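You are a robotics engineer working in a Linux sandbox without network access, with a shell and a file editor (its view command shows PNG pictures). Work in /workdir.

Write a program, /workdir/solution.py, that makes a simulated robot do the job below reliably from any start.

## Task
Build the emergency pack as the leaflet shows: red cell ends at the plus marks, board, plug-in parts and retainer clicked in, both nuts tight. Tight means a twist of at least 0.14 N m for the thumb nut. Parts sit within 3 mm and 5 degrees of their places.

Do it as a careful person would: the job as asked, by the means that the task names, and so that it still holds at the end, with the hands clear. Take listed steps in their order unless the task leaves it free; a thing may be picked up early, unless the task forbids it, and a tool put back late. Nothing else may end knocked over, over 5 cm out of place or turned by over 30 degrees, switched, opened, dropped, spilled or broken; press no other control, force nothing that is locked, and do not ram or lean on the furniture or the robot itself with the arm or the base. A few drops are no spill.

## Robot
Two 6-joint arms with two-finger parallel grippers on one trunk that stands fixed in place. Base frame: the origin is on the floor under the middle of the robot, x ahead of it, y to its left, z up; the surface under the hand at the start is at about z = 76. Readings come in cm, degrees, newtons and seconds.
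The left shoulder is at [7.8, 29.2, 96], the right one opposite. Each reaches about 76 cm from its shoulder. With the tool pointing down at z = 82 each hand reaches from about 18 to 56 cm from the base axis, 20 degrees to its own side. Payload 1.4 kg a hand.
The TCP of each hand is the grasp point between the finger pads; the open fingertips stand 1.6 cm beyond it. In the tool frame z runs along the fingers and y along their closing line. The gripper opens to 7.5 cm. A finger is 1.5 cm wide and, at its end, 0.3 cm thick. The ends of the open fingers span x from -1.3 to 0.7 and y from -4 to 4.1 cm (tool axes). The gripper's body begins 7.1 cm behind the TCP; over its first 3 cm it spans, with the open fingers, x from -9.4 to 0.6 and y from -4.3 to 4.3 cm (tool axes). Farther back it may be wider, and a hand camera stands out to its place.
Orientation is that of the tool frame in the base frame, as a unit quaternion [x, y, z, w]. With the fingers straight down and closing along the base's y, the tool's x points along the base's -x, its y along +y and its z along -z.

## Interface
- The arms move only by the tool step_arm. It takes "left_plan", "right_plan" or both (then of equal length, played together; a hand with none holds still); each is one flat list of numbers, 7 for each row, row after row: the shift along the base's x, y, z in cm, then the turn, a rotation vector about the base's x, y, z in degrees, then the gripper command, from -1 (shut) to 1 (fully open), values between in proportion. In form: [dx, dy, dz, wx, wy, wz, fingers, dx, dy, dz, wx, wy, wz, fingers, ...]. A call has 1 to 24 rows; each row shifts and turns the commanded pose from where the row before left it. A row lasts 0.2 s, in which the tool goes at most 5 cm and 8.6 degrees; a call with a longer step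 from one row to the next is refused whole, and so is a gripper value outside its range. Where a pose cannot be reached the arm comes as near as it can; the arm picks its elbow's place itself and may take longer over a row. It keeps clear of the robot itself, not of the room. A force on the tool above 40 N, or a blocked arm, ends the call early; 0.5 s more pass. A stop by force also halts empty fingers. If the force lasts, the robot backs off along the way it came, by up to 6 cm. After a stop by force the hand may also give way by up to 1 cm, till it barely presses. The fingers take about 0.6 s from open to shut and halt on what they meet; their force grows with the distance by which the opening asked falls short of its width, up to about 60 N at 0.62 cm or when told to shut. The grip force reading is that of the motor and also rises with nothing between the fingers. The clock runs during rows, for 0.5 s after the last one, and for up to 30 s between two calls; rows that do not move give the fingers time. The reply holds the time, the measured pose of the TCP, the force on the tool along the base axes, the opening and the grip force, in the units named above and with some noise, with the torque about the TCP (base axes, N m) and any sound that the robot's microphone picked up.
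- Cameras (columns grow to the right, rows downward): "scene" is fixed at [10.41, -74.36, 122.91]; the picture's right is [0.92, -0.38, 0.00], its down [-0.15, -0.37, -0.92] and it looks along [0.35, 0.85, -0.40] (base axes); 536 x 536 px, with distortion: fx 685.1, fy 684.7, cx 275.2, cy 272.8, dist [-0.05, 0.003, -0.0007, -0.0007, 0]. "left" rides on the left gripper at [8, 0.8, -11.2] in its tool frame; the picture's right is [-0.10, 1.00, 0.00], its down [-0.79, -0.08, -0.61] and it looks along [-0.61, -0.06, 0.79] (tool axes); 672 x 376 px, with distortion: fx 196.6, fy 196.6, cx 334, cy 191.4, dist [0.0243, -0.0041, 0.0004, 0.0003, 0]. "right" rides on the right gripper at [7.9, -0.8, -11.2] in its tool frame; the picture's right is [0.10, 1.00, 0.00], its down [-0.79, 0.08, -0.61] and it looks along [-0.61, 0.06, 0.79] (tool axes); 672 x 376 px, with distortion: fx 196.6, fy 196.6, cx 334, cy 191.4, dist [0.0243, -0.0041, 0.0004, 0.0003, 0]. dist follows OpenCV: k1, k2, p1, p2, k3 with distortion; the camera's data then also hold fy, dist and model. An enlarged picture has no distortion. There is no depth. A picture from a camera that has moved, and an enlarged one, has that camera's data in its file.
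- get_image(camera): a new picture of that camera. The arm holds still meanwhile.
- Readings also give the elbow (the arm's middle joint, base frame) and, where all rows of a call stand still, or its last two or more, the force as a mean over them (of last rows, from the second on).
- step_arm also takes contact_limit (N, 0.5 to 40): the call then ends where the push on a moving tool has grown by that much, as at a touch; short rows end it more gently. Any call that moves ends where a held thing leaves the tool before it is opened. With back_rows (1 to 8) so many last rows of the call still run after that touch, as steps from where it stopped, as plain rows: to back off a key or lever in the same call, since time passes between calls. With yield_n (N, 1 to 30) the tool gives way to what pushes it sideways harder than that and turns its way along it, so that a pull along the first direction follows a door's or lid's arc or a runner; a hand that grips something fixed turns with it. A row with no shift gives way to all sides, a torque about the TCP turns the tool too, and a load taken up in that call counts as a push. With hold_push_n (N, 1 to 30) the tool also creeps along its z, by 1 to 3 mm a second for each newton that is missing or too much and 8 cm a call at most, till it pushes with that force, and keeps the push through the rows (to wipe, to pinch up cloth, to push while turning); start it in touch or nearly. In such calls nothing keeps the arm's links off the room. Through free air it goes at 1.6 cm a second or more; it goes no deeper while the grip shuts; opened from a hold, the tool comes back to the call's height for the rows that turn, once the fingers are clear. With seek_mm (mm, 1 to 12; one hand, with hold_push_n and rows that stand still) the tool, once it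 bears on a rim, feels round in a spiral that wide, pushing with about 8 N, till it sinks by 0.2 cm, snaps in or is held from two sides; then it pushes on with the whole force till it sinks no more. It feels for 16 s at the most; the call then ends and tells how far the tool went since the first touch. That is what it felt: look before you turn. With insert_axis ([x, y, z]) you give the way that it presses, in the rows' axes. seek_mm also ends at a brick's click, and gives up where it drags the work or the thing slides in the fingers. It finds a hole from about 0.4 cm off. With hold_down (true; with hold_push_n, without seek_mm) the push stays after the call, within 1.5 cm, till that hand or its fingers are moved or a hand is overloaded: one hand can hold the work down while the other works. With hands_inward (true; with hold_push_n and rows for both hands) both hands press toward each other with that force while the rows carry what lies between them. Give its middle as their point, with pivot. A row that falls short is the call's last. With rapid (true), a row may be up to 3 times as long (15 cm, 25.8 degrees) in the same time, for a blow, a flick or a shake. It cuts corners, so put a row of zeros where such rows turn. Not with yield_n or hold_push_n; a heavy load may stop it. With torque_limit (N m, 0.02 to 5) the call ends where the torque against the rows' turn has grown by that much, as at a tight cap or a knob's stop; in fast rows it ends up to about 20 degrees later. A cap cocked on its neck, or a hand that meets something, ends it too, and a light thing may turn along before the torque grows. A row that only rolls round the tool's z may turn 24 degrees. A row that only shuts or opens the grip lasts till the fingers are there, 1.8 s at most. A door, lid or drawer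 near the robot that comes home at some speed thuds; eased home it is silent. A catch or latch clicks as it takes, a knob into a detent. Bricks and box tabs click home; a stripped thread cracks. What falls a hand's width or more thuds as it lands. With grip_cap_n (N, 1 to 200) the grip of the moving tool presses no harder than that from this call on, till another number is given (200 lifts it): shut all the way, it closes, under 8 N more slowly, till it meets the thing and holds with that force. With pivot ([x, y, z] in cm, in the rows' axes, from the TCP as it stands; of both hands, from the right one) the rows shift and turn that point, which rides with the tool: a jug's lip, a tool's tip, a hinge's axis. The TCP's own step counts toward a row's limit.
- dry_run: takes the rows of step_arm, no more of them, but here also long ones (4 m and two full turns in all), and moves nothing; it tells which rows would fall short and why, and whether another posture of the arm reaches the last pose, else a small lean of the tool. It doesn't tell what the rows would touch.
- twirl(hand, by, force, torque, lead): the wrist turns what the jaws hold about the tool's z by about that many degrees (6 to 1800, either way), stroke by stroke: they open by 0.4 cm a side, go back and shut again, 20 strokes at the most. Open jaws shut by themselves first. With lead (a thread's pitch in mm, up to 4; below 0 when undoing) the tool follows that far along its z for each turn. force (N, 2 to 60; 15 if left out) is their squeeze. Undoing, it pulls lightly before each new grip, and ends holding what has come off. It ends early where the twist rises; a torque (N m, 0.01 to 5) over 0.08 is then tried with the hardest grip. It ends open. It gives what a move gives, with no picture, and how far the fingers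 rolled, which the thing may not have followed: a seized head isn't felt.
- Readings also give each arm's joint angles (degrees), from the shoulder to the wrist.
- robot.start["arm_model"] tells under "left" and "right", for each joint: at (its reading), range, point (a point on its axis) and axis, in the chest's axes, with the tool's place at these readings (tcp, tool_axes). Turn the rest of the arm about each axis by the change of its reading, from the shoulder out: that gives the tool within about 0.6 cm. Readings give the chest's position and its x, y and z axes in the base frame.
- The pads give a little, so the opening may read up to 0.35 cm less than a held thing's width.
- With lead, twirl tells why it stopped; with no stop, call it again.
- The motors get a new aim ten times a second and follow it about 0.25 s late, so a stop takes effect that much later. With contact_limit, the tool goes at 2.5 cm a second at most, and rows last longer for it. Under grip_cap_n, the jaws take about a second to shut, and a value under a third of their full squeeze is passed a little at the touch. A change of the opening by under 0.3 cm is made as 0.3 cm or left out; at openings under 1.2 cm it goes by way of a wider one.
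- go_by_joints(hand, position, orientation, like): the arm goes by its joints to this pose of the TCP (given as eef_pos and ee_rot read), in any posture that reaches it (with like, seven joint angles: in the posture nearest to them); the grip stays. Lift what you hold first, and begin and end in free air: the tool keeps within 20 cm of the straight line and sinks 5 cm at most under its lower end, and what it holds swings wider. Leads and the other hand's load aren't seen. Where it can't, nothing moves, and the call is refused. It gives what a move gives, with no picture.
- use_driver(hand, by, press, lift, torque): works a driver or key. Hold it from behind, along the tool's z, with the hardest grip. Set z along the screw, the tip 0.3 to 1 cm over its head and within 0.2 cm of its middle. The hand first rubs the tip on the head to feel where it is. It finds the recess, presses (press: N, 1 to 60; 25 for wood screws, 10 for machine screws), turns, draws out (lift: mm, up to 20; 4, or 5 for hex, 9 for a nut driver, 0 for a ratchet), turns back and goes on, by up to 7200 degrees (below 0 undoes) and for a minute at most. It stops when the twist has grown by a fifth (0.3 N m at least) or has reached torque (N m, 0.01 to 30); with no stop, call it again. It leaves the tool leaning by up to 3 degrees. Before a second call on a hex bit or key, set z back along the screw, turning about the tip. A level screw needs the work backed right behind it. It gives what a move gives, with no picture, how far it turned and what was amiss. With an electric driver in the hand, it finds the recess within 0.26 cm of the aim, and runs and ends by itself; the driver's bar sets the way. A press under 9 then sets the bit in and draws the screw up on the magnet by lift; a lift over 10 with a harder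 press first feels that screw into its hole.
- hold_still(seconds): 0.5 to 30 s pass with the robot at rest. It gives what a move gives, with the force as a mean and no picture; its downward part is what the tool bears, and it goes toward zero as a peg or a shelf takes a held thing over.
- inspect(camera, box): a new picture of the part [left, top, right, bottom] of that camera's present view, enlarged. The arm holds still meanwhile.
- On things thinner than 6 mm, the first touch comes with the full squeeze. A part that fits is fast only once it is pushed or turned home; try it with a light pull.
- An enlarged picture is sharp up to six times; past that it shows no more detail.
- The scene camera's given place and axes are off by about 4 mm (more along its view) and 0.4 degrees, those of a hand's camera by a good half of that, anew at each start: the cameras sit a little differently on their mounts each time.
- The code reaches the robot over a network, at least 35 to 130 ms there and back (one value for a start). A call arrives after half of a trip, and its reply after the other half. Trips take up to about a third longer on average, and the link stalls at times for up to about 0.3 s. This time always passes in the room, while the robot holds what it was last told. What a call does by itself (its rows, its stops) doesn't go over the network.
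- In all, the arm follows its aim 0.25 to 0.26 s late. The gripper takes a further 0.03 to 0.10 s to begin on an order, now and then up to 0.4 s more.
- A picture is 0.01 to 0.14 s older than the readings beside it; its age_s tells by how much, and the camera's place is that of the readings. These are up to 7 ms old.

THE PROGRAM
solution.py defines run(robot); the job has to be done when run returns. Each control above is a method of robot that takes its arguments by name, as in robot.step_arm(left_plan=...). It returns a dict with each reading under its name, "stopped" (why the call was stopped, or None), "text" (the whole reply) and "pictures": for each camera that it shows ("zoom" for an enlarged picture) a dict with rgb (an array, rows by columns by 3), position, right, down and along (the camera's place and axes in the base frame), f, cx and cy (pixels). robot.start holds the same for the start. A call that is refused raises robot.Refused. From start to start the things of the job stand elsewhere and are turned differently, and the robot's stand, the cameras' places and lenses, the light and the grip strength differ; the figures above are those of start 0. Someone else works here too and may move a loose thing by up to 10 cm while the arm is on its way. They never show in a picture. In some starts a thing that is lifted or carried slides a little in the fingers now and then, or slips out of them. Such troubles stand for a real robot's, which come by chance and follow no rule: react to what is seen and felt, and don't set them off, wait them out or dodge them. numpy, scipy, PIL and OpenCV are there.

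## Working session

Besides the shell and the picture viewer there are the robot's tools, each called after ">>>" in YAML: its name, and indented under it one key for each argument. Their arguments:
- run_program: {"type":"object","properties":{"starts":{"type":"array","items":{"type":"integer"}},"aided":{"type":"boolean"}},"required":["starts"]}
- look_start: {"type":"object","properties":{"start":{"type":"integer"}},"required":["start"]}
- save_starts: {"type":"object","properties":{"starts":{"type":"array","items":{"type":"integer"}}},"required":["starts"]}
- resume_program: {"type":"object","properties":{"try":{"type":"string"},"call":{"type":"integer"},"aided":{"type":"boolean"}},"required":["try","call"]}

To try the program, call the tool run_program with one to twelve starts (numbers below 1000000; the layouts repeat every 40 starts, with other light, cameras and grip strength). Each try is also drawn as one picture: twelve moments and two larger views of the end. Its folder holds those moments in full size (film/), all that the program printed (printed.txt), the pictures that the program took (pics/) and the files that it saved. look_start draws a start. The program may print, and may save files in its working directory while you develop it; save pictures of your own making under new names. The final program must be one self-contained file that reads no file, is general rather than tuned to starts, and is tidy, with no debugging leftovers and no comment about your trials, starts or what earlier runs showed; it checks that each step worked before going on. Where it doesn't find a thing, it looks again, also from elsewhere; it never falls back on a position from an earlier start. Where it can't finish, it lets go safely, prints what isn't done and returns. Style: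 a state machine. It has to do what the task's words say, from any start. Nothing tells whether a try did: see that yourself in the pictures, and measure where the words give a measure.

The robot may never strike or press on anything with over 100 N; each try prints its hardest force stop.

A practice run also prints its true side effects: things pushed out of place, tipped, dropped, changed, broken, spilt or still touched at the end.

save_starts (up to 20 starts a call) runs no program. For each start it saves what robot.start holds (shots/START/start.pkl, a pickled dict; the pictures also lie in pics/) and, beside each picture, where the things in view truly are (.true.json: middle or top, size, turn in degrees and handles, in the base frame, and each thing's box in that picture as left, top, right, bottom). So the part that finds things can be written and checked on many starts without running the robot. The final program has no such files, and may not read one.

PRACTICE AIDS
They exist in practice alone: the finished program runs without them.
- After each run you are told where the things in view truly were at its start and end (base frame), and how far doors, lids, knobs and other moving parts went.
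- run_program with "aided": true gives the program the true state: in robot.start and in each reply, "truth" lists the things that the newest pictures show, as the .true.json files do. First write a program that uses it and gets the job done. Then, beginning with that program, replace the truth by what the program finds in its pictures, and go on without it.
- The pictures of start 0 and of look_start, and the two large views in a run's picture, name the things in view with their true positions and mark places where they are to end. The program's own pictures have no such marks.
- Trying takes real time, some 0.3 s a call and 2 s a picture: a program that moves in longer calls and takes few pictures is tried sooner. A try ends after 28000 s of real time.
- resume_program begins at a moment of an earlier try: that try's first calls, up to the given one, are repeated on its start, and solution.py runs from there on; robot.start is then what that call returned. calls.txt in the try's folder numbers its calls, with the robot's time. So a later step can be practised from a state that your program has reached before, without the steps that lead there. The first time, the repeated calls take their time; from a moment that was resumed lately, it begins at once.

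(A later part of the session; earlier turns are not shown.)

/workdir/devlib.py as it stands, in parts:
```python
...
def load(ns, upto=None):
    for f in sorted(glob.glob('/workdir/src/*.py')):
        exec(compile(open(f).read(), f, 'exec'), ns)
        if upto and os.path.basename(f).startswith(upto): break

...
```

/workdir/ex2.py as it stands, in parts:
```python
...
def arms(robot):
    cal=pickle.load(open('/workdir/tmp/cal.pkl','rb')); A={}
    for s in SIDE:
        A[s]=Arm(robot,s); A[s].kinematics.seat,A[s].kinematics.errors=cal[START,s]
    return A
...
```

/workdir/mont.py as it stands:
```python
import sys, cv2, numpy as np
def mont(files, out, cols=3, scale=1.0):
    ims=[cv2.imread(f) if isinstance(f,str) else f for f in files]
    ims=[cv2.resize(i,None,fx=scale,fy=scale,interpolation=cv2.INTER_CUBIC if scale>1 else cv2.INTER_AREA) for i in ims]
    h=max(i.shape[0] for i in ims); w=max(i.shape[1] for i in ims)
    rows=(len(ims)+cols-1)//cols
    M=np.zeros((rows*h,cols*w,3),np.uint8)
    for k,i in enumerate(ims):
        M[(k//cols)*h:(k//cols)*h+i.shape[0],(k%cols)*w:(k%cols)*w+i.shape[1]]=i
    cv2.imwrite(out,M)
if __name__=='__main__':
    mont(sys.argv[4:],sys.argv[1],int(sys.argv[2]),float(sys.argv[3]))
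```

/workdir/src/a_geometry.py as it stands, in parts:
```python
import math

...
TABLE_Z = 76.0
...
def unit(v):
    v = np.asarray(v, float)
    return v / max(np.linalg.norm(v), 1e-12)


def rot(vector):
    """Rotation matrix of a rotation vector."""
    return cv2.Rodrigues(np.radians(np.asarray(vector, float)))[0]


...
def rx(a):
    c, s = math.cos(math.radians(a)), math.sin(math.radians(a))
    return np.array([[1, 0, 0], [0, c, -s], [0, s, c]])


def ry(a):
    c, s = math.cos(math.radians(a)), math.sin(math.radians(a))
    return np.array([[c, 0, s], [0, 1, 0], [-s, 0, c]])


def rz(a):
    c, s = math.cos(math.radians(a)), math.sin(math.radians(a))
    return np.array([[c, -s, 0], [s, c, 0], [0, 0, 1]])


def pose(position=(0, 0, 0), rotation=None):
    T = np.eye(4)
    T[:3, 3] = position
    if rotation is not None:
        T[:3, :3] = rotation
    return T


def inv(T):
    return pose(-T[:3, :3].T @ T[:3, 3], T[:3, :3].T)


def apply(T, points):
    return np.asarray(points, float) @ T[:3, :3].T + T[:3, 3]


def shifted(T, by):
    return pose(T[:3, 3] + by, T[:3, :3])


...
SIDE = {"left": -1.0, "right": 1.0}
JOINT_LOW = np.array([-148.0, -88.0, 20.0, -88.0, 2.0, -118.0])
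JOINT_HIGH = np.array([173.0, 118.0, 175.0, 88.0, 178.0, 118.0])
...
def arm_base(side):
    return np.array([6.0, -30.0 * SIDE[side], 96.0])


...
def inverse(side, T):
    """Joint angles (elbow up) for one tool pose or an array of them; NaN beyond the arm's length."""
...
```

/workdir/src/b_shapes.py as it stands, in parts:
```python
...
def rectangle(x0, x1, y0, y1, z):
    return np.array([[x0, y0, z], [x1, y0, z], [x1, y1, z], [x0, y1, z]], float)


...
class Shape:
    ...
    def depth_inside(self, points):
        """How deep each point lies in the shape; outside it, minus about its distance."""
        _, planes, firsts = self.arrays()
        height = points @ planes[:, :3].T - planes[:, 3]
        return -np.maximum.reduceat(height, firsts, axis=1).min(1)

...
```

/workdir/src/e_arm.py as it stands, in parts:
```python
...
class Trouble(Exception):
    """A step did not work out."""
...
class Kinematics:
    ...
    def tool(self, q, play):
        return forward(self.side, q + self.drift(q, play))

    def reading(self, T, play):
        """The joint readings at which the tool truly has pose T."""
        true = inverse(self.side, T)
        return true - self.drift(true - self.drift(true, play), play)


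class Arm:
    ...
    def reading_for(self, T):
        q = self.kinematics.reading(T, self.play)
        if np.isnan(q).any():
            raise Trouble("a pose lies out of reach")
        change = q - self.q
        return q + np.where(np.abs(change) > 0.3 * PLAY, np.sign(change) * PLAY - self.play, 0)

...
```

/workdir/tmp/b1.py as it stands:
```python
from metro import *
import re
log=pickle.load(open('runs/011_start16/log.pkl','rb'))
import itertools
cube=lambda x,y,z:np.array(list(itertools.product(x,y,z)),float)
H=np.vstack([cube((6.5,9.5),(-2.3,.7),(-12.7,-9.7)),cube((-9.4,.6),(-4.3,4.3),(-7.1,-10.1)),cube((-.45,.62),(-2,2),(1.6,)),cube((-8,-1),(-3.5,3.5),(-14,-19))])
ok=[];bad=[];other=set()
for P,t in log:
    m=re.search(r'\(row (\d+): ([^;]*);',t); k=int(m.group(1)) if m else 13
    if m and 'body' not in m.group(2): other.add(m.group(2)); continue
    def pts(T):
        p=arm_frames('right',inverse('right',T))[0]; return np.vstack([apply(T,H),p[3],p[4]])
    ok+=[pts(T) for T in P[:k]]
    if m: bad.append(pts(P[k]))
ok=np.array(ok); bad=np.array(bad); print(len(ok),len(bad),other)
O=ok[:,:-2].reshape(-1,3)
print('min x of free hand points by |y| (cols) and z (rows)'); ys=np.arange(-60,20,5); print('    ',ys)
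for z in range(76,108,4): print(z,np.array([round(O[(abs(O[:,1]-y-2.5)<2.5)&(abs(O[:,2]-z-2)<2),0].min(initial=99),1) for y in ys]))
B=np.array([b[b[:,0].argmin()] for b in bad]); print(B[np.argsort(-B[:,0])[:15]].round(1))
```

```bash
cd /workdir && cat >> tmp/b1.py <<'EOF'
def hit(A,a,zc,b,c,yw):
    h=A[:,:-2]; w=A[:,-2:]; lim=np.where(h[...,2]<zc,a,b); return ((h[...,0]<lim)&(abs(h[...,1])<yw)).any(1)|((w[...,0]<c)&(abs(w[...,1])<yw)).any(1)
res=[]
for a in (18,18.5,19,19.5,20):
  for zc in (82,83,84,85,86,87):
    for b in (8,10,12,14,16):
      for c in (0,10,14,17,20):
        for yw in (40,45,50): res.append(((~hit(bad,a,zc,b,c,yw)).sum(),hit(ok,a,zc,b,c,yw).sum(),a,zc,b,c,yw))
res.sort(key=lambda r:r[0]*6+r[1]); print(*[tuple(map(float,r)) for r in res[:6]],sep='\n')
m=~hit(bad,*res[0][2:]); 
for b in bad[m][:14]: print(b[b[:-2,0].argmin()].round(1),b[:-2,0].argmin(),b[16:20].mean(0).round(1),b[-2].round(1),b[-1].round(1))
EOF
./py tmp/b1.py | tail -20
```

```text
(21.0, 209.0, 18.5, 87.0, 8.0, 20.0, 45.0)
(23.0, 203.0, 19.5, 87.0, 8.0, 0.0, 45.0)
(23.0, 203.0, 19.5, 87.0, 8.0, 10.0, 45.0)
(23.0, 205.0, 19.5, 87.0, 8.0, 14.0, 45.0)
(20.0, 223.0, 19.5, 87.0, 8.0, 17.0, 45.0)
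(12.0, 273.0, 19.5, 87.0, 8.0, 20.0, 45.0)
[12.9 -0.3 91.3] 7 [20.3  5.5 80. ] [ 23.7   8.7 105.5] [23.7  8.6 98.1]
[ 12.2 -28.7  94. ] 7 [ 20.7 -24.6  82.6] [ 24.7 -22.3 108.2] [ 24.6 -22.3 100.8]
[ 10.9 -29.8  97.8] 7 [ 20.1 -28.3  86.4] [ 24.8 -27.4 111.9] [ 24.7 -27.4 104.5]
[ 14.2 -42.4  90.2] 8 [ 22.4 -35.9  81.5] [ 20.3 -40.  107.1] [ 20.3 -40.   99.7]
[ 14.8 -21.4  91. ] 10 [ 21.3 -24.9  79.6] [ 22.7 -26.3 105.7] [ 22.1 -26.5  98.3]
[17.1  7.  88.2] 14 [21.4  7.  79.5] [ 22.   11.7 105. ] [22.  11.6 97.6]
[ 10.1 -30.4 102.3] 4 [ 19.8 -29.9  88. ] [ 24.3 -30.8 113.6] [ 24.3 -30.8 106.2]
[14.9 17.  90.9] 10 [20.8  8.5 82.2] [ 20.1  13.1 107.8] [ 20.1  13.  100.4]
[17.1  6.4 87.4] 10 [24.3 -1.  78.7] [ 23.    3.4 104.3] [22.9  3.4 96.9]
[10.5 -9.1 91.8] 6 [20.6 -3.5 79. ] [ 21.2  -2.6 105. ] [21.6 -1.9 97.7]
[ 10.6 -33.2  98.9] 5 [ 20.1 -34.1  87.4] [ 24.7 -36.  112.9] [ 24.6 -35.9 105.5]
[17.2  1.4 90.1] 11 [22.7 -9.3 80.2] [ 22.1  -1.2 104.8] [21.7 -2.  97.4]
[ 16.9 -25.3  92. ] 7 [ 21.1 -16.9  80.6] [ 23.2 -12.6 106.1] [ 23.2 -12.7  98.7]
[  8.6 -47.9  93.3] 21 [ 27.  -45.9  80.7] [ 13.5 -48.4 101. ] [ 13.9 -49.4  93.7]
```

```bash
cd /workdir && cat > tmp/b2.py <<'EOF'
from metro import *
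import re, itertools
log=pickle.load(open('runs/011_start16/log.pkl','rb'))
ok=[];bad=[]
for P,t in log:
    m=re.search(r'\(row (\d+): ([^;]*);',t); k=int(m.group(1)) if m else 13
    ok+=P[max(1,k-2):k]
    if m: bad.append(P[k])
A=np.array(ok+bad); lab=np.array([0]*len(ok)+[1]*len(bad))
from scipy.optimize import differential_evolution
def dist(p,A):
    S=np.array([[p[0],0,p[1]],[p[2],0,p[3]],[-4.45,0,-11],[-4.45,0,-17],[-4.45,0,-14],[0,0,1]]); r=np.array([p[4],p[5],p[6],p[6],p[6],p[11]])
    W=np.einsum('nij,kj->nki',A[:,:3,:3],S)+A[:,None,:3,3]
    d=np.stack([W[...,0]-p[7],abs(W[...,1])-p[8],np.maximum(p[9]-W[...,2],W[...,2]-p[10])],-1)
    return (np.linalg.norm(np.maximum(d,0),axis=-1)+np.minimum(d.max(-1),0)-r).min(1)
f=lambda p:np.log1p(np.exp(np.clip(dist(p,A)*(2*lab-1)*3,-30,6))).sum()
s=differential_evolution(f,[(-5,2),(-6,1),(-7,0),(-10,-4),(2,9),(2,9),(2,9),(12,16),(30,45),(80,90),(86,96),(1,7)],maxiter=150,popsize=8,seed=0,polish=True)
d=dist(s.x,A); print(s.x,s.fun,(d[lab==1]>0).sum(),(d[lab==0]<0).sum(),np.sort(d[lab==1])[-10:],np.sort(d[lab==0])[:10])
EOF
./py tmp/b2.py
```

```text
[-1.48 -3.21 -3.29 -8.88  5.08  7.9   6.89 16.   43.18 80.82 86.    1.15] 251.4727777334104 44 26 [2.97 3.01 3.15 3.26 3.36 3.51 4.33 4.74 5.48 8.03] [-4.19 -2.44 -1.71 -1.48 -1.2  -0.86 -0.81 -0.74 -0.68 -0.67]
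```

```bash
cd /workdir && cat > src/f_parts.py <<'EOF'


# ------------------------------------------------------------------- parts

def grid(*axes):
    return np.stack(np.meshgrid(*axes, indexing="ij"), -1).reshape(-1, len(axes)).astype(float)


def finger_points():
    """Points on the rims of both fingers: x, z, side, share of the spare opening, and thickness."""
    points = []
    for z in (1.6, 1.35, 1.1, 0.8, 0.5, 0.2, -0.2, -0.6, -1.1, -1.6, -2.2, -2.9, -3.7, -4.5):
        back, front, _, outer = (np.interp(-z, -FINGER[:, 0], FINGER[:, k]) for k in range(1, 5))
        for x in np.linspace(back, front, 4 if z == 1.6 else 2):
            points += [(x, z, side, share, share * outer) for side in (-1, 1) for share in (0, 0.5, 1)]
    return np.array(points).T


FINGER_POINTS = finger_points()
BODY_POINTS = np.vstack([grid([-9.4, 0.6], np.linspace(-4.3, 4.3, 6), [-7.1, -10.1, -14]),
                         grid(np.linspace(-7.9, -0.9, 5), [-4.3, 4.3], [-7.1]),
                         grid([-8.5, -0.5], [-4, 0, 4], [-18, -22]), grid([3, 5.5], [-1, 1], [-12]),
                         grid([-1.3, 1.3], [-2.1, 0, 2.1], [-2.2, 0.6]) @ ry(37.7) + [7.95, 0, -11.22]])


def place_fingers(widths, spare):
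    """Finger points in the tool frame, as they sweep from `widths` to `spare` more on each side."""
    x, z, side, share, thickness = FINGER_POINTS
    y = side * (np.asarray(widths, float)[..., None] / 2 + share * spare + thickness)
    return np.stack(np.broadcast_arrays(x, y, z), -1)


def carried(poses, points):
    """Points given in the frames of an array of poses."""
    return points @ poses[:, :3, :3].transpose(0, 2, 1) + poses[:, None, :3, 3]


class Kind:
    """What a sort of thing is like: how it can lie, its symmetry and where it can be pinched."""

    def __init__(self, name, rests, others=(), turns=(0,), spin=None, pinches=()):
        self.name, self.shape = name, SHAPES[name]
        self.rests = list(rests)                      # rotations in which it may be put down
        self.lies = self.rests + list(others)         # and in which it may be found
        self.turns = [pose(rotation=rz(a)) for a in turns]
        self.spin = spin                              # of a round thing: its axis, and one across it
        self.pinches = pinches                        # point, closing axis, width, depths, cost
        self.corners = self.shape.corners()
        low, high = self.corners.min(0), self.corners.max(0)
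        self.centre, self.radius = (low + high) / 2, float(np.linalg.norm(high - low) / 2)
        self.hull = grid(*[np.linspace(a, b, 2 + int((b - a) / 1.5)) for a, b in zip(low, high)])
        self._grasps = None

    def lying(self, rotation, place, floor=TABLE_Z):
        """Its pose when it lies so turned, with its middle over `place`."""
        middle = rotation @ self.centre
        return pose([place[0] - middle[0], place[1] - middle[1], floor - (self.corners @ rotation[2]).min()], rotation)

    def squared(self, T, across=None):
        """The pose of a round thing, spun till its cross axis is level or lies along `across`."""
        if self.spin is None:
            return T
        axis, cross = (T[:3, :3] @ v for v in self.spin)
        if across is None and abs(axis[2]) > 0.8:
            return T
        wanted = np.cross(axis, Z) if across is None else across
        angle = math.degrees(math.atan2(np.cross(cross, wanted) @ axis, cross @ wanted))
        return T @ pose(rotation=rot(self.spin[0] * angle))

    def grasps(self):
        """Tool poses in the thing's frame, with their widths and costs."""
        if self._grasps is None:
            found = []
            for point, axis, width, depths, cost in self.pinches:
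                first = unit(np.cross(axis, Z)) if abs(axis[2]) < 0.9 else X
                for angle, sign, depth in itertools.product(range(0, 360, 5), (-1, 1), depths):
                    z, y = rot(axis * angle) @ first, sign * axis
                    if self.rests[1:] or self.lies[1:] or self.spin or z[2] < -0.55:
                        R = np.column_stack([np.cross(y, z), y, z])
                        tip = [0.0 if self.name == "nut" else 0.085, 0.0, 1.6 - depth]
                        found.append((pose(point - R @ tip, R), width, cost + max(depths) - depth))
            poses, widths, costs = (np.array(column) for column in zip(*found))
            hand = np.concatenate([place_fingers(widths + 0.26, 0.3),
                                   np.broadcast_to(BODY_POINTS, (len(poses),) + BODY_POINTS.shape)], 1)
            free = np.array([self.shape.depth_inside(p).max() < -0.08 for p in carried(poses, hand)])
            self._grasps = poses[free], widths[free], costs[free]
        return self._grasps


def all_kinds():
    level, on_head = np.eye(3), rx(180)
    wide, narrow = [ry(90), ry(-90)], [rx(90), rx(-90)]
    around = [rz(a) @ X for a in range(0, 180, 30)]
    kinds = [Kind("rest", [level]), Kind("block", [level])]
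    for name, (_, half_x, half_y) in PLUGS.items():
        if name == "button":
            pinches = [((0, 0, z), axis, 1.1, depths, cost) for axis in (X, Y)
                       for z, depths, cost in ((2.0, (0.0, 0.2, 0.35), 0.0), (2.7, (0.3,), 0.2))]
            pinches.append(((0, 0, 1.7), Z, 3.4, (0.0, 0.3), 1.5))
            kinds.append(Kind(name, [level] + wide, [on_head], range(0, 360, 90), (Z, Y), pinches))
        else:
            pinches = [((0, 0, 1.35), Y, 2 * half_y + 0.4, (0.0, 0.15, 0.3), 0.0),
                       ((0, 0, 1.35), X, 2 * half_x + 0.4, (0.0, 0.3), 0.0), ((0, 0, 1.0), Z, 2.0, (0.0, 0.3), 1.0)]
            kinds.append(Kind(name, [level] + wide, [narrow[0], on_head], (0, 180), None, pinches))
    pinches = [((0, 0, 2.5), X, 3.6, (0.0, 0.15, 0.3), 0.0), ((0, 0, 2.5), Y, 1.04, (0.3,), 0.0),
               ((0, 0, 0.85), X, 3.2, (0.0, 0.35), 0.5), ((0, 0, 2.29), Z, 1.22, (0.3,), 1.5)]
    kinds.append(Kind("retainer", [level] + narrow, [on_head], (0, 180), None, pinches))
    pinches = [((0, 0, 0), X, 2 * CELL_RADIUS, (0.22, 0.45), 0.0), ((0, 0, 0), Y, 5.1, (0.1, 0.4), 1.0)]
    kinds.append(Kind("cell", [level], [], (0,), (Y, X), pinches))
    pinches = [((0, 0, 0.65), axis, 2.16, (0.0, 0.35), 0.0) for axis in around] + [((0, 0, 0.65), Z, 1.3, (0.4,), 1.0)]
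    kinds.append(Kind("nut", [level], [wide[0]], range(0, 360, 30), (Z, Y), pinches))
    pinches = [((-0.8, 0, 1.5), axis, 2.2, (0.1, 0.4, 0.8), 0.0) for axis in (X, Y)]
    kinds.append(Kind("board", [level], pinches=pinches))
    pinches = [((x, 0, 1.5), Y, 5.8, (0.3, 0.9), 0.15 * abs(x)) for x in range(-8, 9, 4)]
    kinds.append(Kind("cover", [level], pinches=pinches))
    pinches = [((x, 0, 0.7), Y, 5.8, (0.1, 0.5), 0.1 * abs(x)) for x in range(-8, 9, 4)]
    pinches += [((k * POST_X, 0, 2.8), axis, 1.1, (0.5,), 2.0) for k in (-1, 1) for axis in around]
    kinds.append(Kind("case", [level], pinches=pinches))
    return {kind.name: kind for kind in kinds}


KINDS = all_kinds()


class Thing:
    """A thing on the bench. A part has a seat: its pose, when fitted, in the frame of its host."""

    def __init__(self, name, kind, host=None, seat=None):
        self.name, self.kind = name, KINDS[kind]
        self.host, self.seat = host, seat
        self.pose = None         # where it was last seen
        self.sharp = False       # whether that pose was measured, or is only a rough place
        self.fitted = False
        self.in_hand = None      # its pose in the tool frame while it is held

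    @property
    def middle(self):
        return apply(self.pose, self.kind.centre)

    @property
    def home(self):
        return self.host.pose @ self.seat


def all_things():
    """The case, its parts in the leaflet's order, and the fixtures."""
    case = Thing("case", "case")
    board = Thing("board", "board", case, pose([BOARD_X, 0, BOARD_Z]))
    things = [case, board] + [Thing(name, name, board, pose([x, 0, 0.3])) for name, (x, _, _) in PLUGS.items()]
    things += [Thing(f"cell {k + 1}", "cell", case, pose([x, 0, 0.4 + CELL_RADIUS])) for k, x in enumerate(CELL_XS)]
    things += [Thing("retainer", "retainer", case, pose([CELL_BAY_X, 0, 0.2])),
               Thing("cover", "cover", case, pose([0, 0, 1.3]))]
    things += [Thing(f"nut {k + 1}", "nut", case, pose([x, 0, 3.9])) for k, x in enumerate((POST_X, -POST_X))]
    return {thing.name: thing for thing in things + [Thing("rest", "rest"), Thing("block", "block")]}
EOF
sed -i 's/^import math$/import itertools\nimport math/' src/a_geometry.py
cat > src/g_planning.py <<'EOF'


# ---------------------------------------------------------------- planning

CHART_LOW, CHART_CELLS, CHART_STEP = np.array([0.0, -75.0]), (1000, 1500), 0.1
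TRUNK_X, TRUNK_Y = 15.0, 45.0
NEVER = 1e6
TRANSFER_COST = 3.0


def chart_cells(points):
    cells = ((points[..., :2] - CHART_LOW) / CHART_STEP + 0.5).astype(np.int32)
    return np.clip(cells[..., 0], 0, CHART_CELLS[0] - 1), np.clip(cells[..., 1], 0, CHART_CELLS[1] - 1)


def paint(chart, points, value):
    """Fill the outline of some points on a chart of the table."""
    cells = np.round((points[:, 1::-1] - CHART_LOW[::-1]) / CHART_STEP * 16).astype(np.int32)
    cv2.fillConvexPoly(chart, cv2.convexHull(cells), float(value), cv2.LINE_8, 4)


class Ground:
    """The heights of all that stands on the table, and the free room between."""

    def __init__(self, solids, table, reserved=None):
        self.heights = np.full(CHART_CELLS, TABLE_Z, np.float32)
        for corners in sorted(solids, key=lambda c: c[:, 2].max()):
            paint(self.heights, corners, corners[:, 2].max())
        paint(self.heights, rectangle(0, TRUNK_X, -TRUNK_Y, TRUNK_Y, 0), 130.0)
        self.near, self.wide = (cv2.dilate(self.heights, np.ones((k, k), np.uint8)) for k in (7, 21))
        free = ((self.heights <= TABLE_Z) & table).astype(np.uint8)
        if reserved is not None:
            paint(free, reserved, 0)
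        self.room = cv2.distanceTransform(free, cv2.DIST_L2, 5) * CHART_STEP

    @staticmethod
    def above(chart, points):
        """The least height of each set of points over a chart."""
        return (points[..., 2] - chart[chart_cells(points)]).min(-1)

    def hand_cost(self, tools, widths, spare=0.22):
        """What speaks against each of these tool poses for a grip: NEVER where the hand would touch."""
        costs = np.zeros(len(tools))
        for first in range(0, len(tools), 4000):
            part = slice(first, first + 4000)
            T = tools[part].astype(np.float32)
            body = carried(T, BODY_POINTS.astype(np.float32))
            over = self.above(self.wide, body)
            tight = self.above(self.heights, carried(T, place_fingers(widths[part], spare + 0.05).astype(np.float32)))
            loose = self.above(self.near, carried(T, place_fingers(widths[part], spare + 0.3).astype(np.float32)))
            costs[part] = (NEVER * ((tight < 0.07) | (over < 0.4)) + 1.5 * (loose < 0.07) + np.maximum(1.2 - over, 0)
                           + 0.3 * np.maximum(21 - np.minimum(body[..., 0].min(1), T[:, 0, 3] - 2), 0))
        return costs


def reach_cost(arm, tools):
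    """What speaks against each of these tool poses for an arm: NEVER where it can't get there and back up."""
    raised = tools.copy()
    raised[:, 2, 3] += 2.5
    room = np.full(len(tools), 99.0)
    for T in (tools, raised):
        q = inverse(arm.side, T) - arm.kinematics.errors[:6]
        room = np.minimum(room, np.nan_to_num(np.minimum(q - JOINT_LOW, JOINT_HIGH - q).min(-1), nan=-99.0))
    return NEVER * (room < 2.5) + (np.maximum(16 - room, 0) / 10) ** 2


def grip_costs(arms, ground, tools, widths, most_lean=57.0):
    """The cost of each tool pose for each arm."""
    lean = np.degrees(np.arccos(np.clip(-tools[:, 2, 2], -1, 1)))
    costs = np.full((len(arms), len(tools)), NEVER)
    tried = np.flatnonzero((lean < most_lean) & (np.abs(tools[:, 2, 1]) < 0.45))
    reach = np.array([reach_cost(arm, tools[tried]) for arm in arms])
    reached = reach.min(0) < NEVER
    tried = tried[reached]
    costs[:, tried] = (reach[:, reached] + ground.hand_cost(tools[tried], widths[tried])
                       + 1.5 * (lean[tried] / most_lean) ** 4 + 0.01 * lean[tried] + 4 * np.abs(tools[tried, 2, 1]))
    return costs


def radius_cost(side, places, best=38.0):
    radius = np.linalg.norm(places[..., :2] - arm_base(side)[:2], axis=-1)
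    return (np.maximum(radius - best, 0) / 5) ** 2 + (np.maximum(28 - radius, 0) / 4) ** 2


def free_places(thing, ground):
    """Poses in which a thing could be put down, for either arm or for both, and their costs."""
    kind, spots = thing.kind, grid(np.arange(22, 62, 2.0), np.arange(-56, 57, 2.0))
    left, right = (radius_cost(side, spots) for side in SIDE)
    detour = 0.02 * np.linalg.norm(spots - thing.middle[:2], axis=1) + 0.4 * np.maximum(27 - spots[:, 0], 0)
    poses, costs = [], []
    for rest, yaw in itertools.product(kind.rests, range(0, 360, 30)):
        R = rz(yaw) @ rest
        room = ground.room[chart_cells(spots[:, None] + ((kind.hull - kind.centre) @ R.T)[:, :2])].min(1)
        cost = NEVER * (room < 1.2) + 0.25 * np.maximum(7 - room, 0) + np.maximum(2.5 - room, 0) + detour
        chosen = set()
        for reach in (left, right, 0.5 * (left + right)):
            best = (cost + reach).argmin()
            chosen |= {best, (cost + reach + NEVER * (np.linalg.norm(spots - spots[best], axis=1) < 9)).argmin()}
        poses += [kind.lying(R, spots[k]) for k in chosen if cost[k] < NEVER]
        costs += [0.5 * cost[k] for k in chosen if cost[k] < NEVER]
    return np.array(poses).reshape(-1, 4, 4), np.array(costs)


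class Plan:
    """The cheapest way to bring a thing to one of its goals, if need be by putting it down in between."""

    def __init__(self, thing, arms, ground, goals, goal_lean):
        self.thing, self.arms, self.ground = thing, arms, ground
        self.grasps, self.widths, self.grasp_costs = thing.kind.grasps()
        self.places, self.place_costs = free_places(thing, ground)
        self.goal_lean = goal_lean
        if goals is None:
            self.values, self.goals = self.place_costs, np.empty((0, 4, 4))
            self.to_go = (self.costs(self.places) + self.values[:, None, None]).min(0, initial=NEVER)
            return
        self.goals = np.array(goals)
        self.to_go = self.costs(self.goals, goal_lean).min(0)
        between = self.costs(self.places)
        for _ in range(3):
            again = (between + self.to_go + self.grasp_costs).min((1, 2), initial=NEVER)
            self.values = again + self.place_costs + TRANSFER_COST
            self.to_go = np.minimum(self.to_go, (between + self.values[:, None, None]).min(0, initial=NEVER))

    def costs(self, places, most_lean=57.0):
        """Costs by place, arm and grasp."""
        tools = (places[:, None] @ self.grasps).reshape(-1, 4, 4)
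        costs = grip_costs(self.arms, self.ground, tools, np.tile(self.widths, len(places)), most_lean)
        return costs.reshape(len(self.arms), len(places), len(self.grasps)).transpose(1, 0, 2)

    def picks(self):
        """Ways to pick the thing up where it lies, best first: cost, arm, tool pose and width."""
        here = self.thing.kind.squared(self.thing.pose)
        costs = self.costs(here[None])[0] + self.grasp_costs + self.to_go
        order = zip(*np.unravel_index(np.argsort(costs, axis=None), costs.shape))
        return [(costs[a, k], self.arms[a], here @ self.grasps[k], self.widths[k])
                for a, k in order if costs[a, k] < NEVER]

    def destinations(self, arm):
        """Where to take the thing as it sits in this hand, best first: cost, pose, and whether it is a goal."""
        kind, held = self.thing.kind, self.thing.in_hand
        spun = inv(held) @ kind.squared(held, Y)
        found = []
        for places, values, lean, final in ((self.goals, 0.0, self.goal_lean + 5, True),
                                            (self.places @ inv(spun), self.values, 60.0, False)):
            tools = places @ inv(held)
            costs = grip_costs([arm], self.ground, tools, np.full(len(tools), arm.opening), lean)[0] + values
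            found += [(cost, place, final) for cost, place in zip(costs, places) if cost < NEVER]
        return sorted(found, key=lambda item: item[0])


def raised_reading(arm, T, height):
    """Joint readings for a pose raised by `height`, or for the nearest that the arm can take."""
    inward = np.append(unit(arm_base(arm.side)[:2] - T[:2, 3]), 0)
    for back in np.arange(0, 20, 0.5):
        q = arm.kinematics.reading(shifted(T, height * Z + back * inward), arm.play)
        if not np.isnan(q).any() and q[2] > JOINT_LOW[2] + 1:
            return np.clip(q, JOINT_LOW + 1, JOINT_HIGH - 1)
    raise Trouble("a pose lies out of reach")


def find_route(arm, ground, goal):
    """Joint readings that lead up, across and down to a tool pose, clear of all on the table."""
    points = [BODY_POINTS, place_fingers(max(arm.opening, arm.grip), 0)[::3]]
    if arm.load is not None:
        points.append(apply(arm.load.in_hand, arm.load.kind.hull))
    points = np.vstack(points)
    start = arm.pose
    least = [max(1.2 - ground.above(ground.wide, apply(T, points)), 0) for T in (start, goal)]
    for extra in (0, 1.5, 3, 5, 8, 11, 15):
        level = max(start[2, 3] + least[0], goal[2, 3] + least[1]) if extra > 3 else 0
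        legs = []
        for T, need in zip((start, goal), least):
            height = min(max(need, level - T[2, 3]) + extra, 22.0)
            legs.append([raised_reading(arm, T, h) for h in np.linspace(0, height, 1 + math.ceil(height / 2.5))])
        first, last = legs[0][-1], legs[1][-1]
        steps = np.linspace(0, 1, 3 + int(np.abs(last - first).max() / 1.5))
        tools = np.array([arm.kinematics.tool(first + (last - first) * f, arm.play) for f in steps])
        if ground.above(ground.wide, carried(tools, points)).min() > 1.0:
            yield legs[0][1:] + legs[1][:0:-1] + [arm.reading_for(goal)]
EOF
cat > tmp/p1.py <<'EOF'
from metro import *
import time
for k,kind in KINDS.items():
    if kind.pinches: t=time.time(); print(k,len(kind.grasps()[0]),round(time.time()-t,2))
print(len(FINGER_POINTS.T),len(BODY_POINTS))
EOF
./py tmp/p1.py
```

```text
selector 1008 0.13
fuse 1008 0.14
mains 1008 0.14
lamp 1008 0.14
button 1416 0.19
retainer 294 0.13
cell 576 0.08
nut 1872 0.15
board 258 0.09
cover 394 0.04
case 952 0.52
180 74
```

```bash
cd /workdir && ls && wc -l src/*.py && cat src/a_geometry.py src/b_shapes.py
```

```text
__pycache__
devlib.py
ex2.py
exlib.py
metro.py
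mont.py
pics
py
runs
shots
solution.py
src
start0
summ.py
tmp
  159 src/a_geometry.py
  142 src/b_shapes.py
  126 src/c_models.py
  216 src/d_vision.py
  117 src/e_arm.py
  154 src/f_parts.py
  179 src/g_planning.py
 1093 total
import itertools
import math

import cv2
import numpy as np
from scipy.spatial import cKDTree
from scipy.spatial.transform import Rotation

# ---------------------------------------------------------------- geometry
# Lengths are in cm and angles in degrees. A pose is a 4 x 4 matrix.

TABLE_Z = 76.0
X, Y, Z = np.eye(3)


def unit(v):
    v = np.asarray(v, float)
    return v / max(np.linalg.norm(v), 1e-12)


def rot(vector):
    """Rotation matrix of a rotation vector."""
    return cv2.Rodrigues(np.radians(np.asarray(vector, float)))[0]


def rotvec(matrix):
    return np.degrees(Rotation.from_matrix(matrix[:3, :3]).as_rotvec())


def rx(a):
    c, s = math.cos(math.radians(a)), math.sin(math.radians(a))
    return np.array([[1, 0, 0], [0, c, -s], [0, s, c]])


def ry(a):
    c, s = math.cos(math.radians(a)), math.sin(math.radians(a))
    return np.array([[c, 0, s], [0, 1, 0], [-s, 0, c]])


def rz(a):
    c, s = math.cos(math.radians(a)), math.sin(math.radians(a))
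    return np.array([[c, -s, 0], [s, c, 0], [0, 0, 1]])


def pose(position=(0, 0, 0), rotation=None):
    T = np.eye(4)
    T[:3, 3] = position
    if rotation is not None:
        T[:3, :3] = rotation
    return T


def inv(T):
    return pose(-T[:3, :3].T @ T[:3, 3], T[:3, :3].T)


def apply(T, points):
    return np.asarray(points, float) @ T[:3, :3].T + T[:3, 3]


def shifted(T, by):
    return pose(T[:3, 3] + by, T[:3, :3])


def gap(A, B):
    """Shift and turn, in the outer axes, that take pose A to pose B."""
    return B[:3, 3] - A[:3, 3], rotvec(B[:3, :3] @ A[:3, :3].T)


def wrap(angle):
    return (angle + 180.0) % 360.0 - 180.0


def heading(v):
    return math.degrees(math.atan2(v[1], v[0]))


def angle_between(a, b):
    return math.degrees(math.acos(np.clip(unit(a) @ unit(b), -1, 1)))


def tool_down(yaw=0.0, lean=0.0):
    """Tool axes with the camera behind the heading `yaw`; `lean` swings the fingers ahead."""
    return rz(yaw) @ ry(180.0 - lean)


# -------------------------------------------------------------- kinematics

SIDE = {"left": -1.0, "right": 1.0}
JOINT_LOW = np.array([-148.0, -88.0, 20.0, -88.0, 2.0, -118.0])
JOINT_HIGH = np.array([173.0, 118.0, 175.0, 88.0, 178.0, 118.0])
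SHOULDER_OUT, UPPER_ARM, WRIST_LINK = 2.0, 26.4, 7.4
FOREARM = np.array([-6.0, 0.0, 24.5])
WRIST_TO_TCP = np.array([4.45, 0.0, 16.6])


def arm_base(side):
    return np.array([6.0, -30.0 * SIDE[side], 96.0])


def arm_frames(side, q):
    """Places and axes of the six joints, and the pose of the tool."""
    s = SIDE[side]
    R1 = rz(s * q[0])
    R2, R3, R4 = (R1 @ ry(sum(q[1:k])) for k in (2, 3, 4))
    R5 = R4 @ rx(s * (q[4] - 90.0))
    R6 = R5 @ rz(s * q[5])
    p1 = arm_base(side)
    p2 = p1 + R1[:, 0] * SHOULDER_OUT
    p3 = p2 + R2[:, 2] * UPPER_ARM
    p4 = p3 + R3 @ FOREARM
    p5 = p4 + R4[:, 2] * WRIST_LINK
    points = np.array([p1, p2, p3, p4, p5, p5])
    axes = np.array([s * Z, R1[:, 1], R1[:, 1], R1[:, 1], s * R4[:, 0], s * R5[:, 2]])
    return points, axes, pose(p5 + R6 @ WRIST_TO_TCP, R6)


def forward(side, q):
    return arm_frames(side, q)[2]


def inverse(side, T):
    """Joint angles (elbow up) for one tool pose or an array of them; NaN beyond the arm's length."""
    s, R = SIDE[side], T[..., :3, :3]
    wrist = T[..., :3, 3] - R @ WRIST_TO_TCP - arm_base(side)
    radius, azimuth = np.hypot(wrist[..., 0], wrist[..., 1]), np.arctan2(wrist[..., 1], wrist[..., 0])
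    c, n = np.cos(azimuth)[..., None], np.sin(azimuth)[..., None]
    ahead, aside = c * R[..., 0, :] + n * R[..., 1, :], c * R[..., 1, :] - n * R[..., 0, :]
    swing = -np.arcsin(np.clip(aside[..., 2], -1, 1))
    pitch = np.arctan2(ahead[..., 2], R[..., 2, 2]) % (2 * math.pi)
    roll = np.arctan2(aside[..., 0], aside[..., 1])
    out = radius - SHOULDER_OUT - WRIST_LINK * np.sin(pitch)
    up = wrist[..., 2] - WRIST_LINK * np.cos(pitch)
    fore = np.linalg.norm(FOREARM)
    cosine = (out * out + up * up - UPPER_ARM ** 2 - fore ** 2) / (2 * UPPER_ARM * fore)
    bend = np.arccos(np.where(np.abs(cosine) <= 1, cosine, np.nan))
    q2 = np.arctan2(out, up) - np.arctan2(fore * np.sin(bend), UPPER_ARM + fore * np.cos(bend))
    q3 = bend - math.atan2(FOREARM[0], FOREARM[2])
    return np.degrees(np.stack([s * azimuth, q2, q3, pitch - q2 - q3, math.pi / 2 + s * swing, s * roll], -1))


def joint_room(side, T):
    """Degrees left to the nearest joint limit at a tool pose; negative where out of reach."""
    q = inverse(side, T)
    return np.nan_to_num(np.minimum(q - JOINT_LOW, JOINT_HIGH - q).min(-1), nan=-99.0)


def gravity_torques(side, q):
    """Rough torques (N m) that the arm's own weight puts on its joints."""
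    p, axes, T = arm_frames(side, q)
    centres = np.array([(p[1] + p[2]) / 2, (p[2] + p[3]) / 2, (p[3] + p[4]) / 2, apply(T, [-3, 0, -11])])
    weights = np.array([9.8, 7.8, 3.9, 6.9]) * (np.array([1, 2, 3, 5]) >= np.arange(6)[:, None])
    lever = (weights[:, :, None] * (centres - p[:, None])).sum(1) / 100
    return lever[:, 0] * axes[:, 1] - lever[:, 1] * axes[:, 0]


def camera_mount(side):
    """The drawn pose of a hand's camera (x right, y down, z ahead) in its tool frame."""
    return pose([7.95, -0.77 * SIDE[side], -11.22], rz(-5.6 * SIDE[side]) @ ry(-37.7) @ rz(90))


# ------------------------------------------------------------------ shapes

def rectangle(x0, x1, y0, y1, z):
    return np.array([[x0, y0, z], [x1, y0, z], [x1, y1, z], [x0, y1, z]], float)


def circle(x, y, radius, z, count=20):
    a = np.arange(count) * 2 * math.pi / count
    return np.column_stack([x + radius * np.cos(a), y + radius * np.sin(a), np.full(count, z)])


class Shape:
    """A thing as convex solids, which hide what lies behind them, and the edges a camera sees."""

    def __init__(self):
        self.edges = []      # start, end, the normals of both faces, and whether it is rounded
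        self.solids = []     # corners and bounding planes
        self._arrays = None

    def prism(self, bottom, top, rounded=False, edges=True, foot=True, head=True):
        bottom, top = np.asarray(bottom, float), np.asarray(top, float)
        corners = np.vstack([bottom, top])
        middle = corners.mean(0)

        def plane(a, b, c):
            n = unit(np.cross(b - a, c - a))
            n = n if n @ (a - middle) > 0 else -n
            return np.append(n, n @ a)

        count = len(bottom)
        low, high = plane(*bottom[:3]), plane(*top[:3])
        sides = [plane(bottom[i], bottom[(i + 1) % count], top[i]) for i in range(count)]
        self.solids.append((corners, np.array([low, high] + sides)))
        for i in range(count if edges else 0):
            j = (i + 1) % count
            self.edges.append((bottom[i], top[i], sides[i][:3], sides[i - 1][:3], rounded))
            if foot:
                self.edges.append((bottom[i], bottom[j], sides[i][:3], low[:3], False))
            if head:
                self.edges.append((top[i], top[j], sides[i][:3], high[:3], False))
        return self

    def box(self, x0, x1, y0, y1, z0, z1, **options):
        return self.prism(rectangle(x0, x1, y0, y1, z0), rectangle(x0, x1, y0, y1, z1), **options)

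    def block(self, x, y, half_x, half_y, z0, z1, **options):
        return self.box(x - half_x, x + half_x, y - half_y, y + half_y, z0, z1, **options)

    def cylinder(self, x, y, radius, z0, z1, **options):
        return self.prism(circle(x, y, radius, z0), circle(x, y, radius, z1), True, **options)

    def outline(self, corners, normal=Z):
        """A mark drawn on a face."""
        corners = np.asarray(corners, float)
        for a, b in zip(corners, np.roll(corners, -1, 0)):
            self.edges.append((a, b, normal, normal, False))
        return self

    def frame(self, x, y, half_x, half_y, wall, z0, z1, floor, bevel=0.1, drop=0.15):
        """Four walls round an opening whose mouth has these half sizes and narrows by a bevel."""
        def ring(grow, z):
            return rectangle(x - half_x - grow, x + half_x + grow, y - half_y - grow, y + half_y + grow, z)

        foot, rim, mouth = ring(wall, z0), ring(wall, z1), ring(0, z1)
        throat, base = ring(-bevel, z1 - drop), ring(-bevel, floor)
        outward = np.array([-Y, X, Y, -X])
        for i, n in enumerate(outward):
            j, slope = (i + 1) % 4, unit(bevel * Z - drop * n)
            self.edges += [(foot[i], foot[j], n, n, False), (rim[i], rim[j], n, Z, False),
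                           (foot[i], rim[i], n, outward[i - 1], False),
                           (mouth[i], mouth[j], slope, Z, False), (throat[i], throat[j], slope, -n, False),
                           (base[i], base[j], -n, -n, False)]
            section = [[foot[k], rim[k], mouth[k], throat[k], [*base[k][:2], z0]] for k in (i, j)]
            along = unit(rim[j] - rim[i])
            section = [p + np.outer((rim[k] - p) @ along, along) for k, p in zip((i, j), np.array(section))]
            self.prism(*section, edges=False)
        return self

    def add(self, other, T=np.eye(4), edges=True):
        R, t = T[:3, :3], T[:3, 3]
        if edges:
            self.edges += [(R @ a + t, R @ b + t, R @ m, R @ n, r) for a, b, m, n, r in other.edges]
        for corners, planes in other.solids:
            normals = planes[:, :3] @ R.T
            self.solids.append((apply(T, corners), np.column_stack([normals, planes[:, 3] + normals @ t])))
        self._arrays = None
        return self

    def arrays(self):
        if self._arrays is None:
            columns = [np.array(column) for column in zip(*self.edges)]
            planes = np.vstack([p for _, p in self.solids]).astype(np.float32)
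            firsts = np.cumsum([0] + [len(p) for _, p in self.solids[:-1]])
            self._arrays = columns, planes, firsts
        return self._arrays

    def corners(self):
        return np.vstack([c for c, _ in self.solids])

    def hides(self, points, eye, margin=-0.015):
        """Which points are out of sight from `eye`; `margin` swells the solids."""
        _, planes, firsts = self.arrays()
        height = points.astype(np.float32) @ planes[:, :3].T - (planes[:, 3] + np.float32(margin))
        rate = (eye - points).astype(np.float32) @ planes[:, :3].T
        rate[np.abs(rate) < 1e-6] = 1e-6
        cross = -height / rate
        enter = np.maximum.reduceat(np.where(rate < 0, cross, 0), firsts, axis=1)
        leave = np.minimum.reduceat(np.where(rate > 0, cross, 1), firsts, axis=1)
        return (enter < leave).any(1)

    def depth_inside(self, points):
        """How deep each point lies in the shape; outside it, minus about its distance."""
        _, planes, firsts = self.arrays()
        height = points @ planes[:, :3].T - planes[:, 3]
        return -np.maximum.reduceat(height, firsts, axis=1).min(1)

    def samples(self, eye, spacing):
        """Edge numbers and fractions of the points along the edges in sight from `eye`."""
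        (a, b, m, n, rounded), _, _ = self.arrays()
        toward = eye - (a + b) / 2
        front_m, front_n = (m * toward).sum(1) > 0, (n * toward).sum(1) > 0
        usable = np.where(rounded, front_m != front_n, front_m | front_n)
        wanted = np.linalg.norm(b - a, axis=1) / spacing
        counts = np.diff(np.round(np.cumsum(wanted * usable)), prepend=0).astype(int)
        index = np.repeat(np.arange(len(a)), counts)
        fraction = (np.arange(len(index)) - np.repeat(np.cumsum(counts) - counts, counts) + 0.5) / counts[index]
        return index, fraction

    def points(self, index, fraction):
        """Those points, and the directions of their edges."""
        a, b = (column[index] for column in self.arrays()[0][:2])
        along = b - a
        return a + along * fraction[:, None], along / np.linalg.norm(along, axis=1)[:, None]

    def ranks(self, index, eye):
        """How much contrast to expect of these edges: outlines, then painted marks, then creases."""
        a, _, m, n, _ = (column[index] for column in self.arrays()[0])
        outline = ((m * (eye - a)).sum(1) > 0) != ((n * (eye - a)).sum(1) > 0)
        bend = 1 - (m * n).sum(1)
        return np.where(outline, 2.0, np.where(bend < 1e-6, 1.0, bend))
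```

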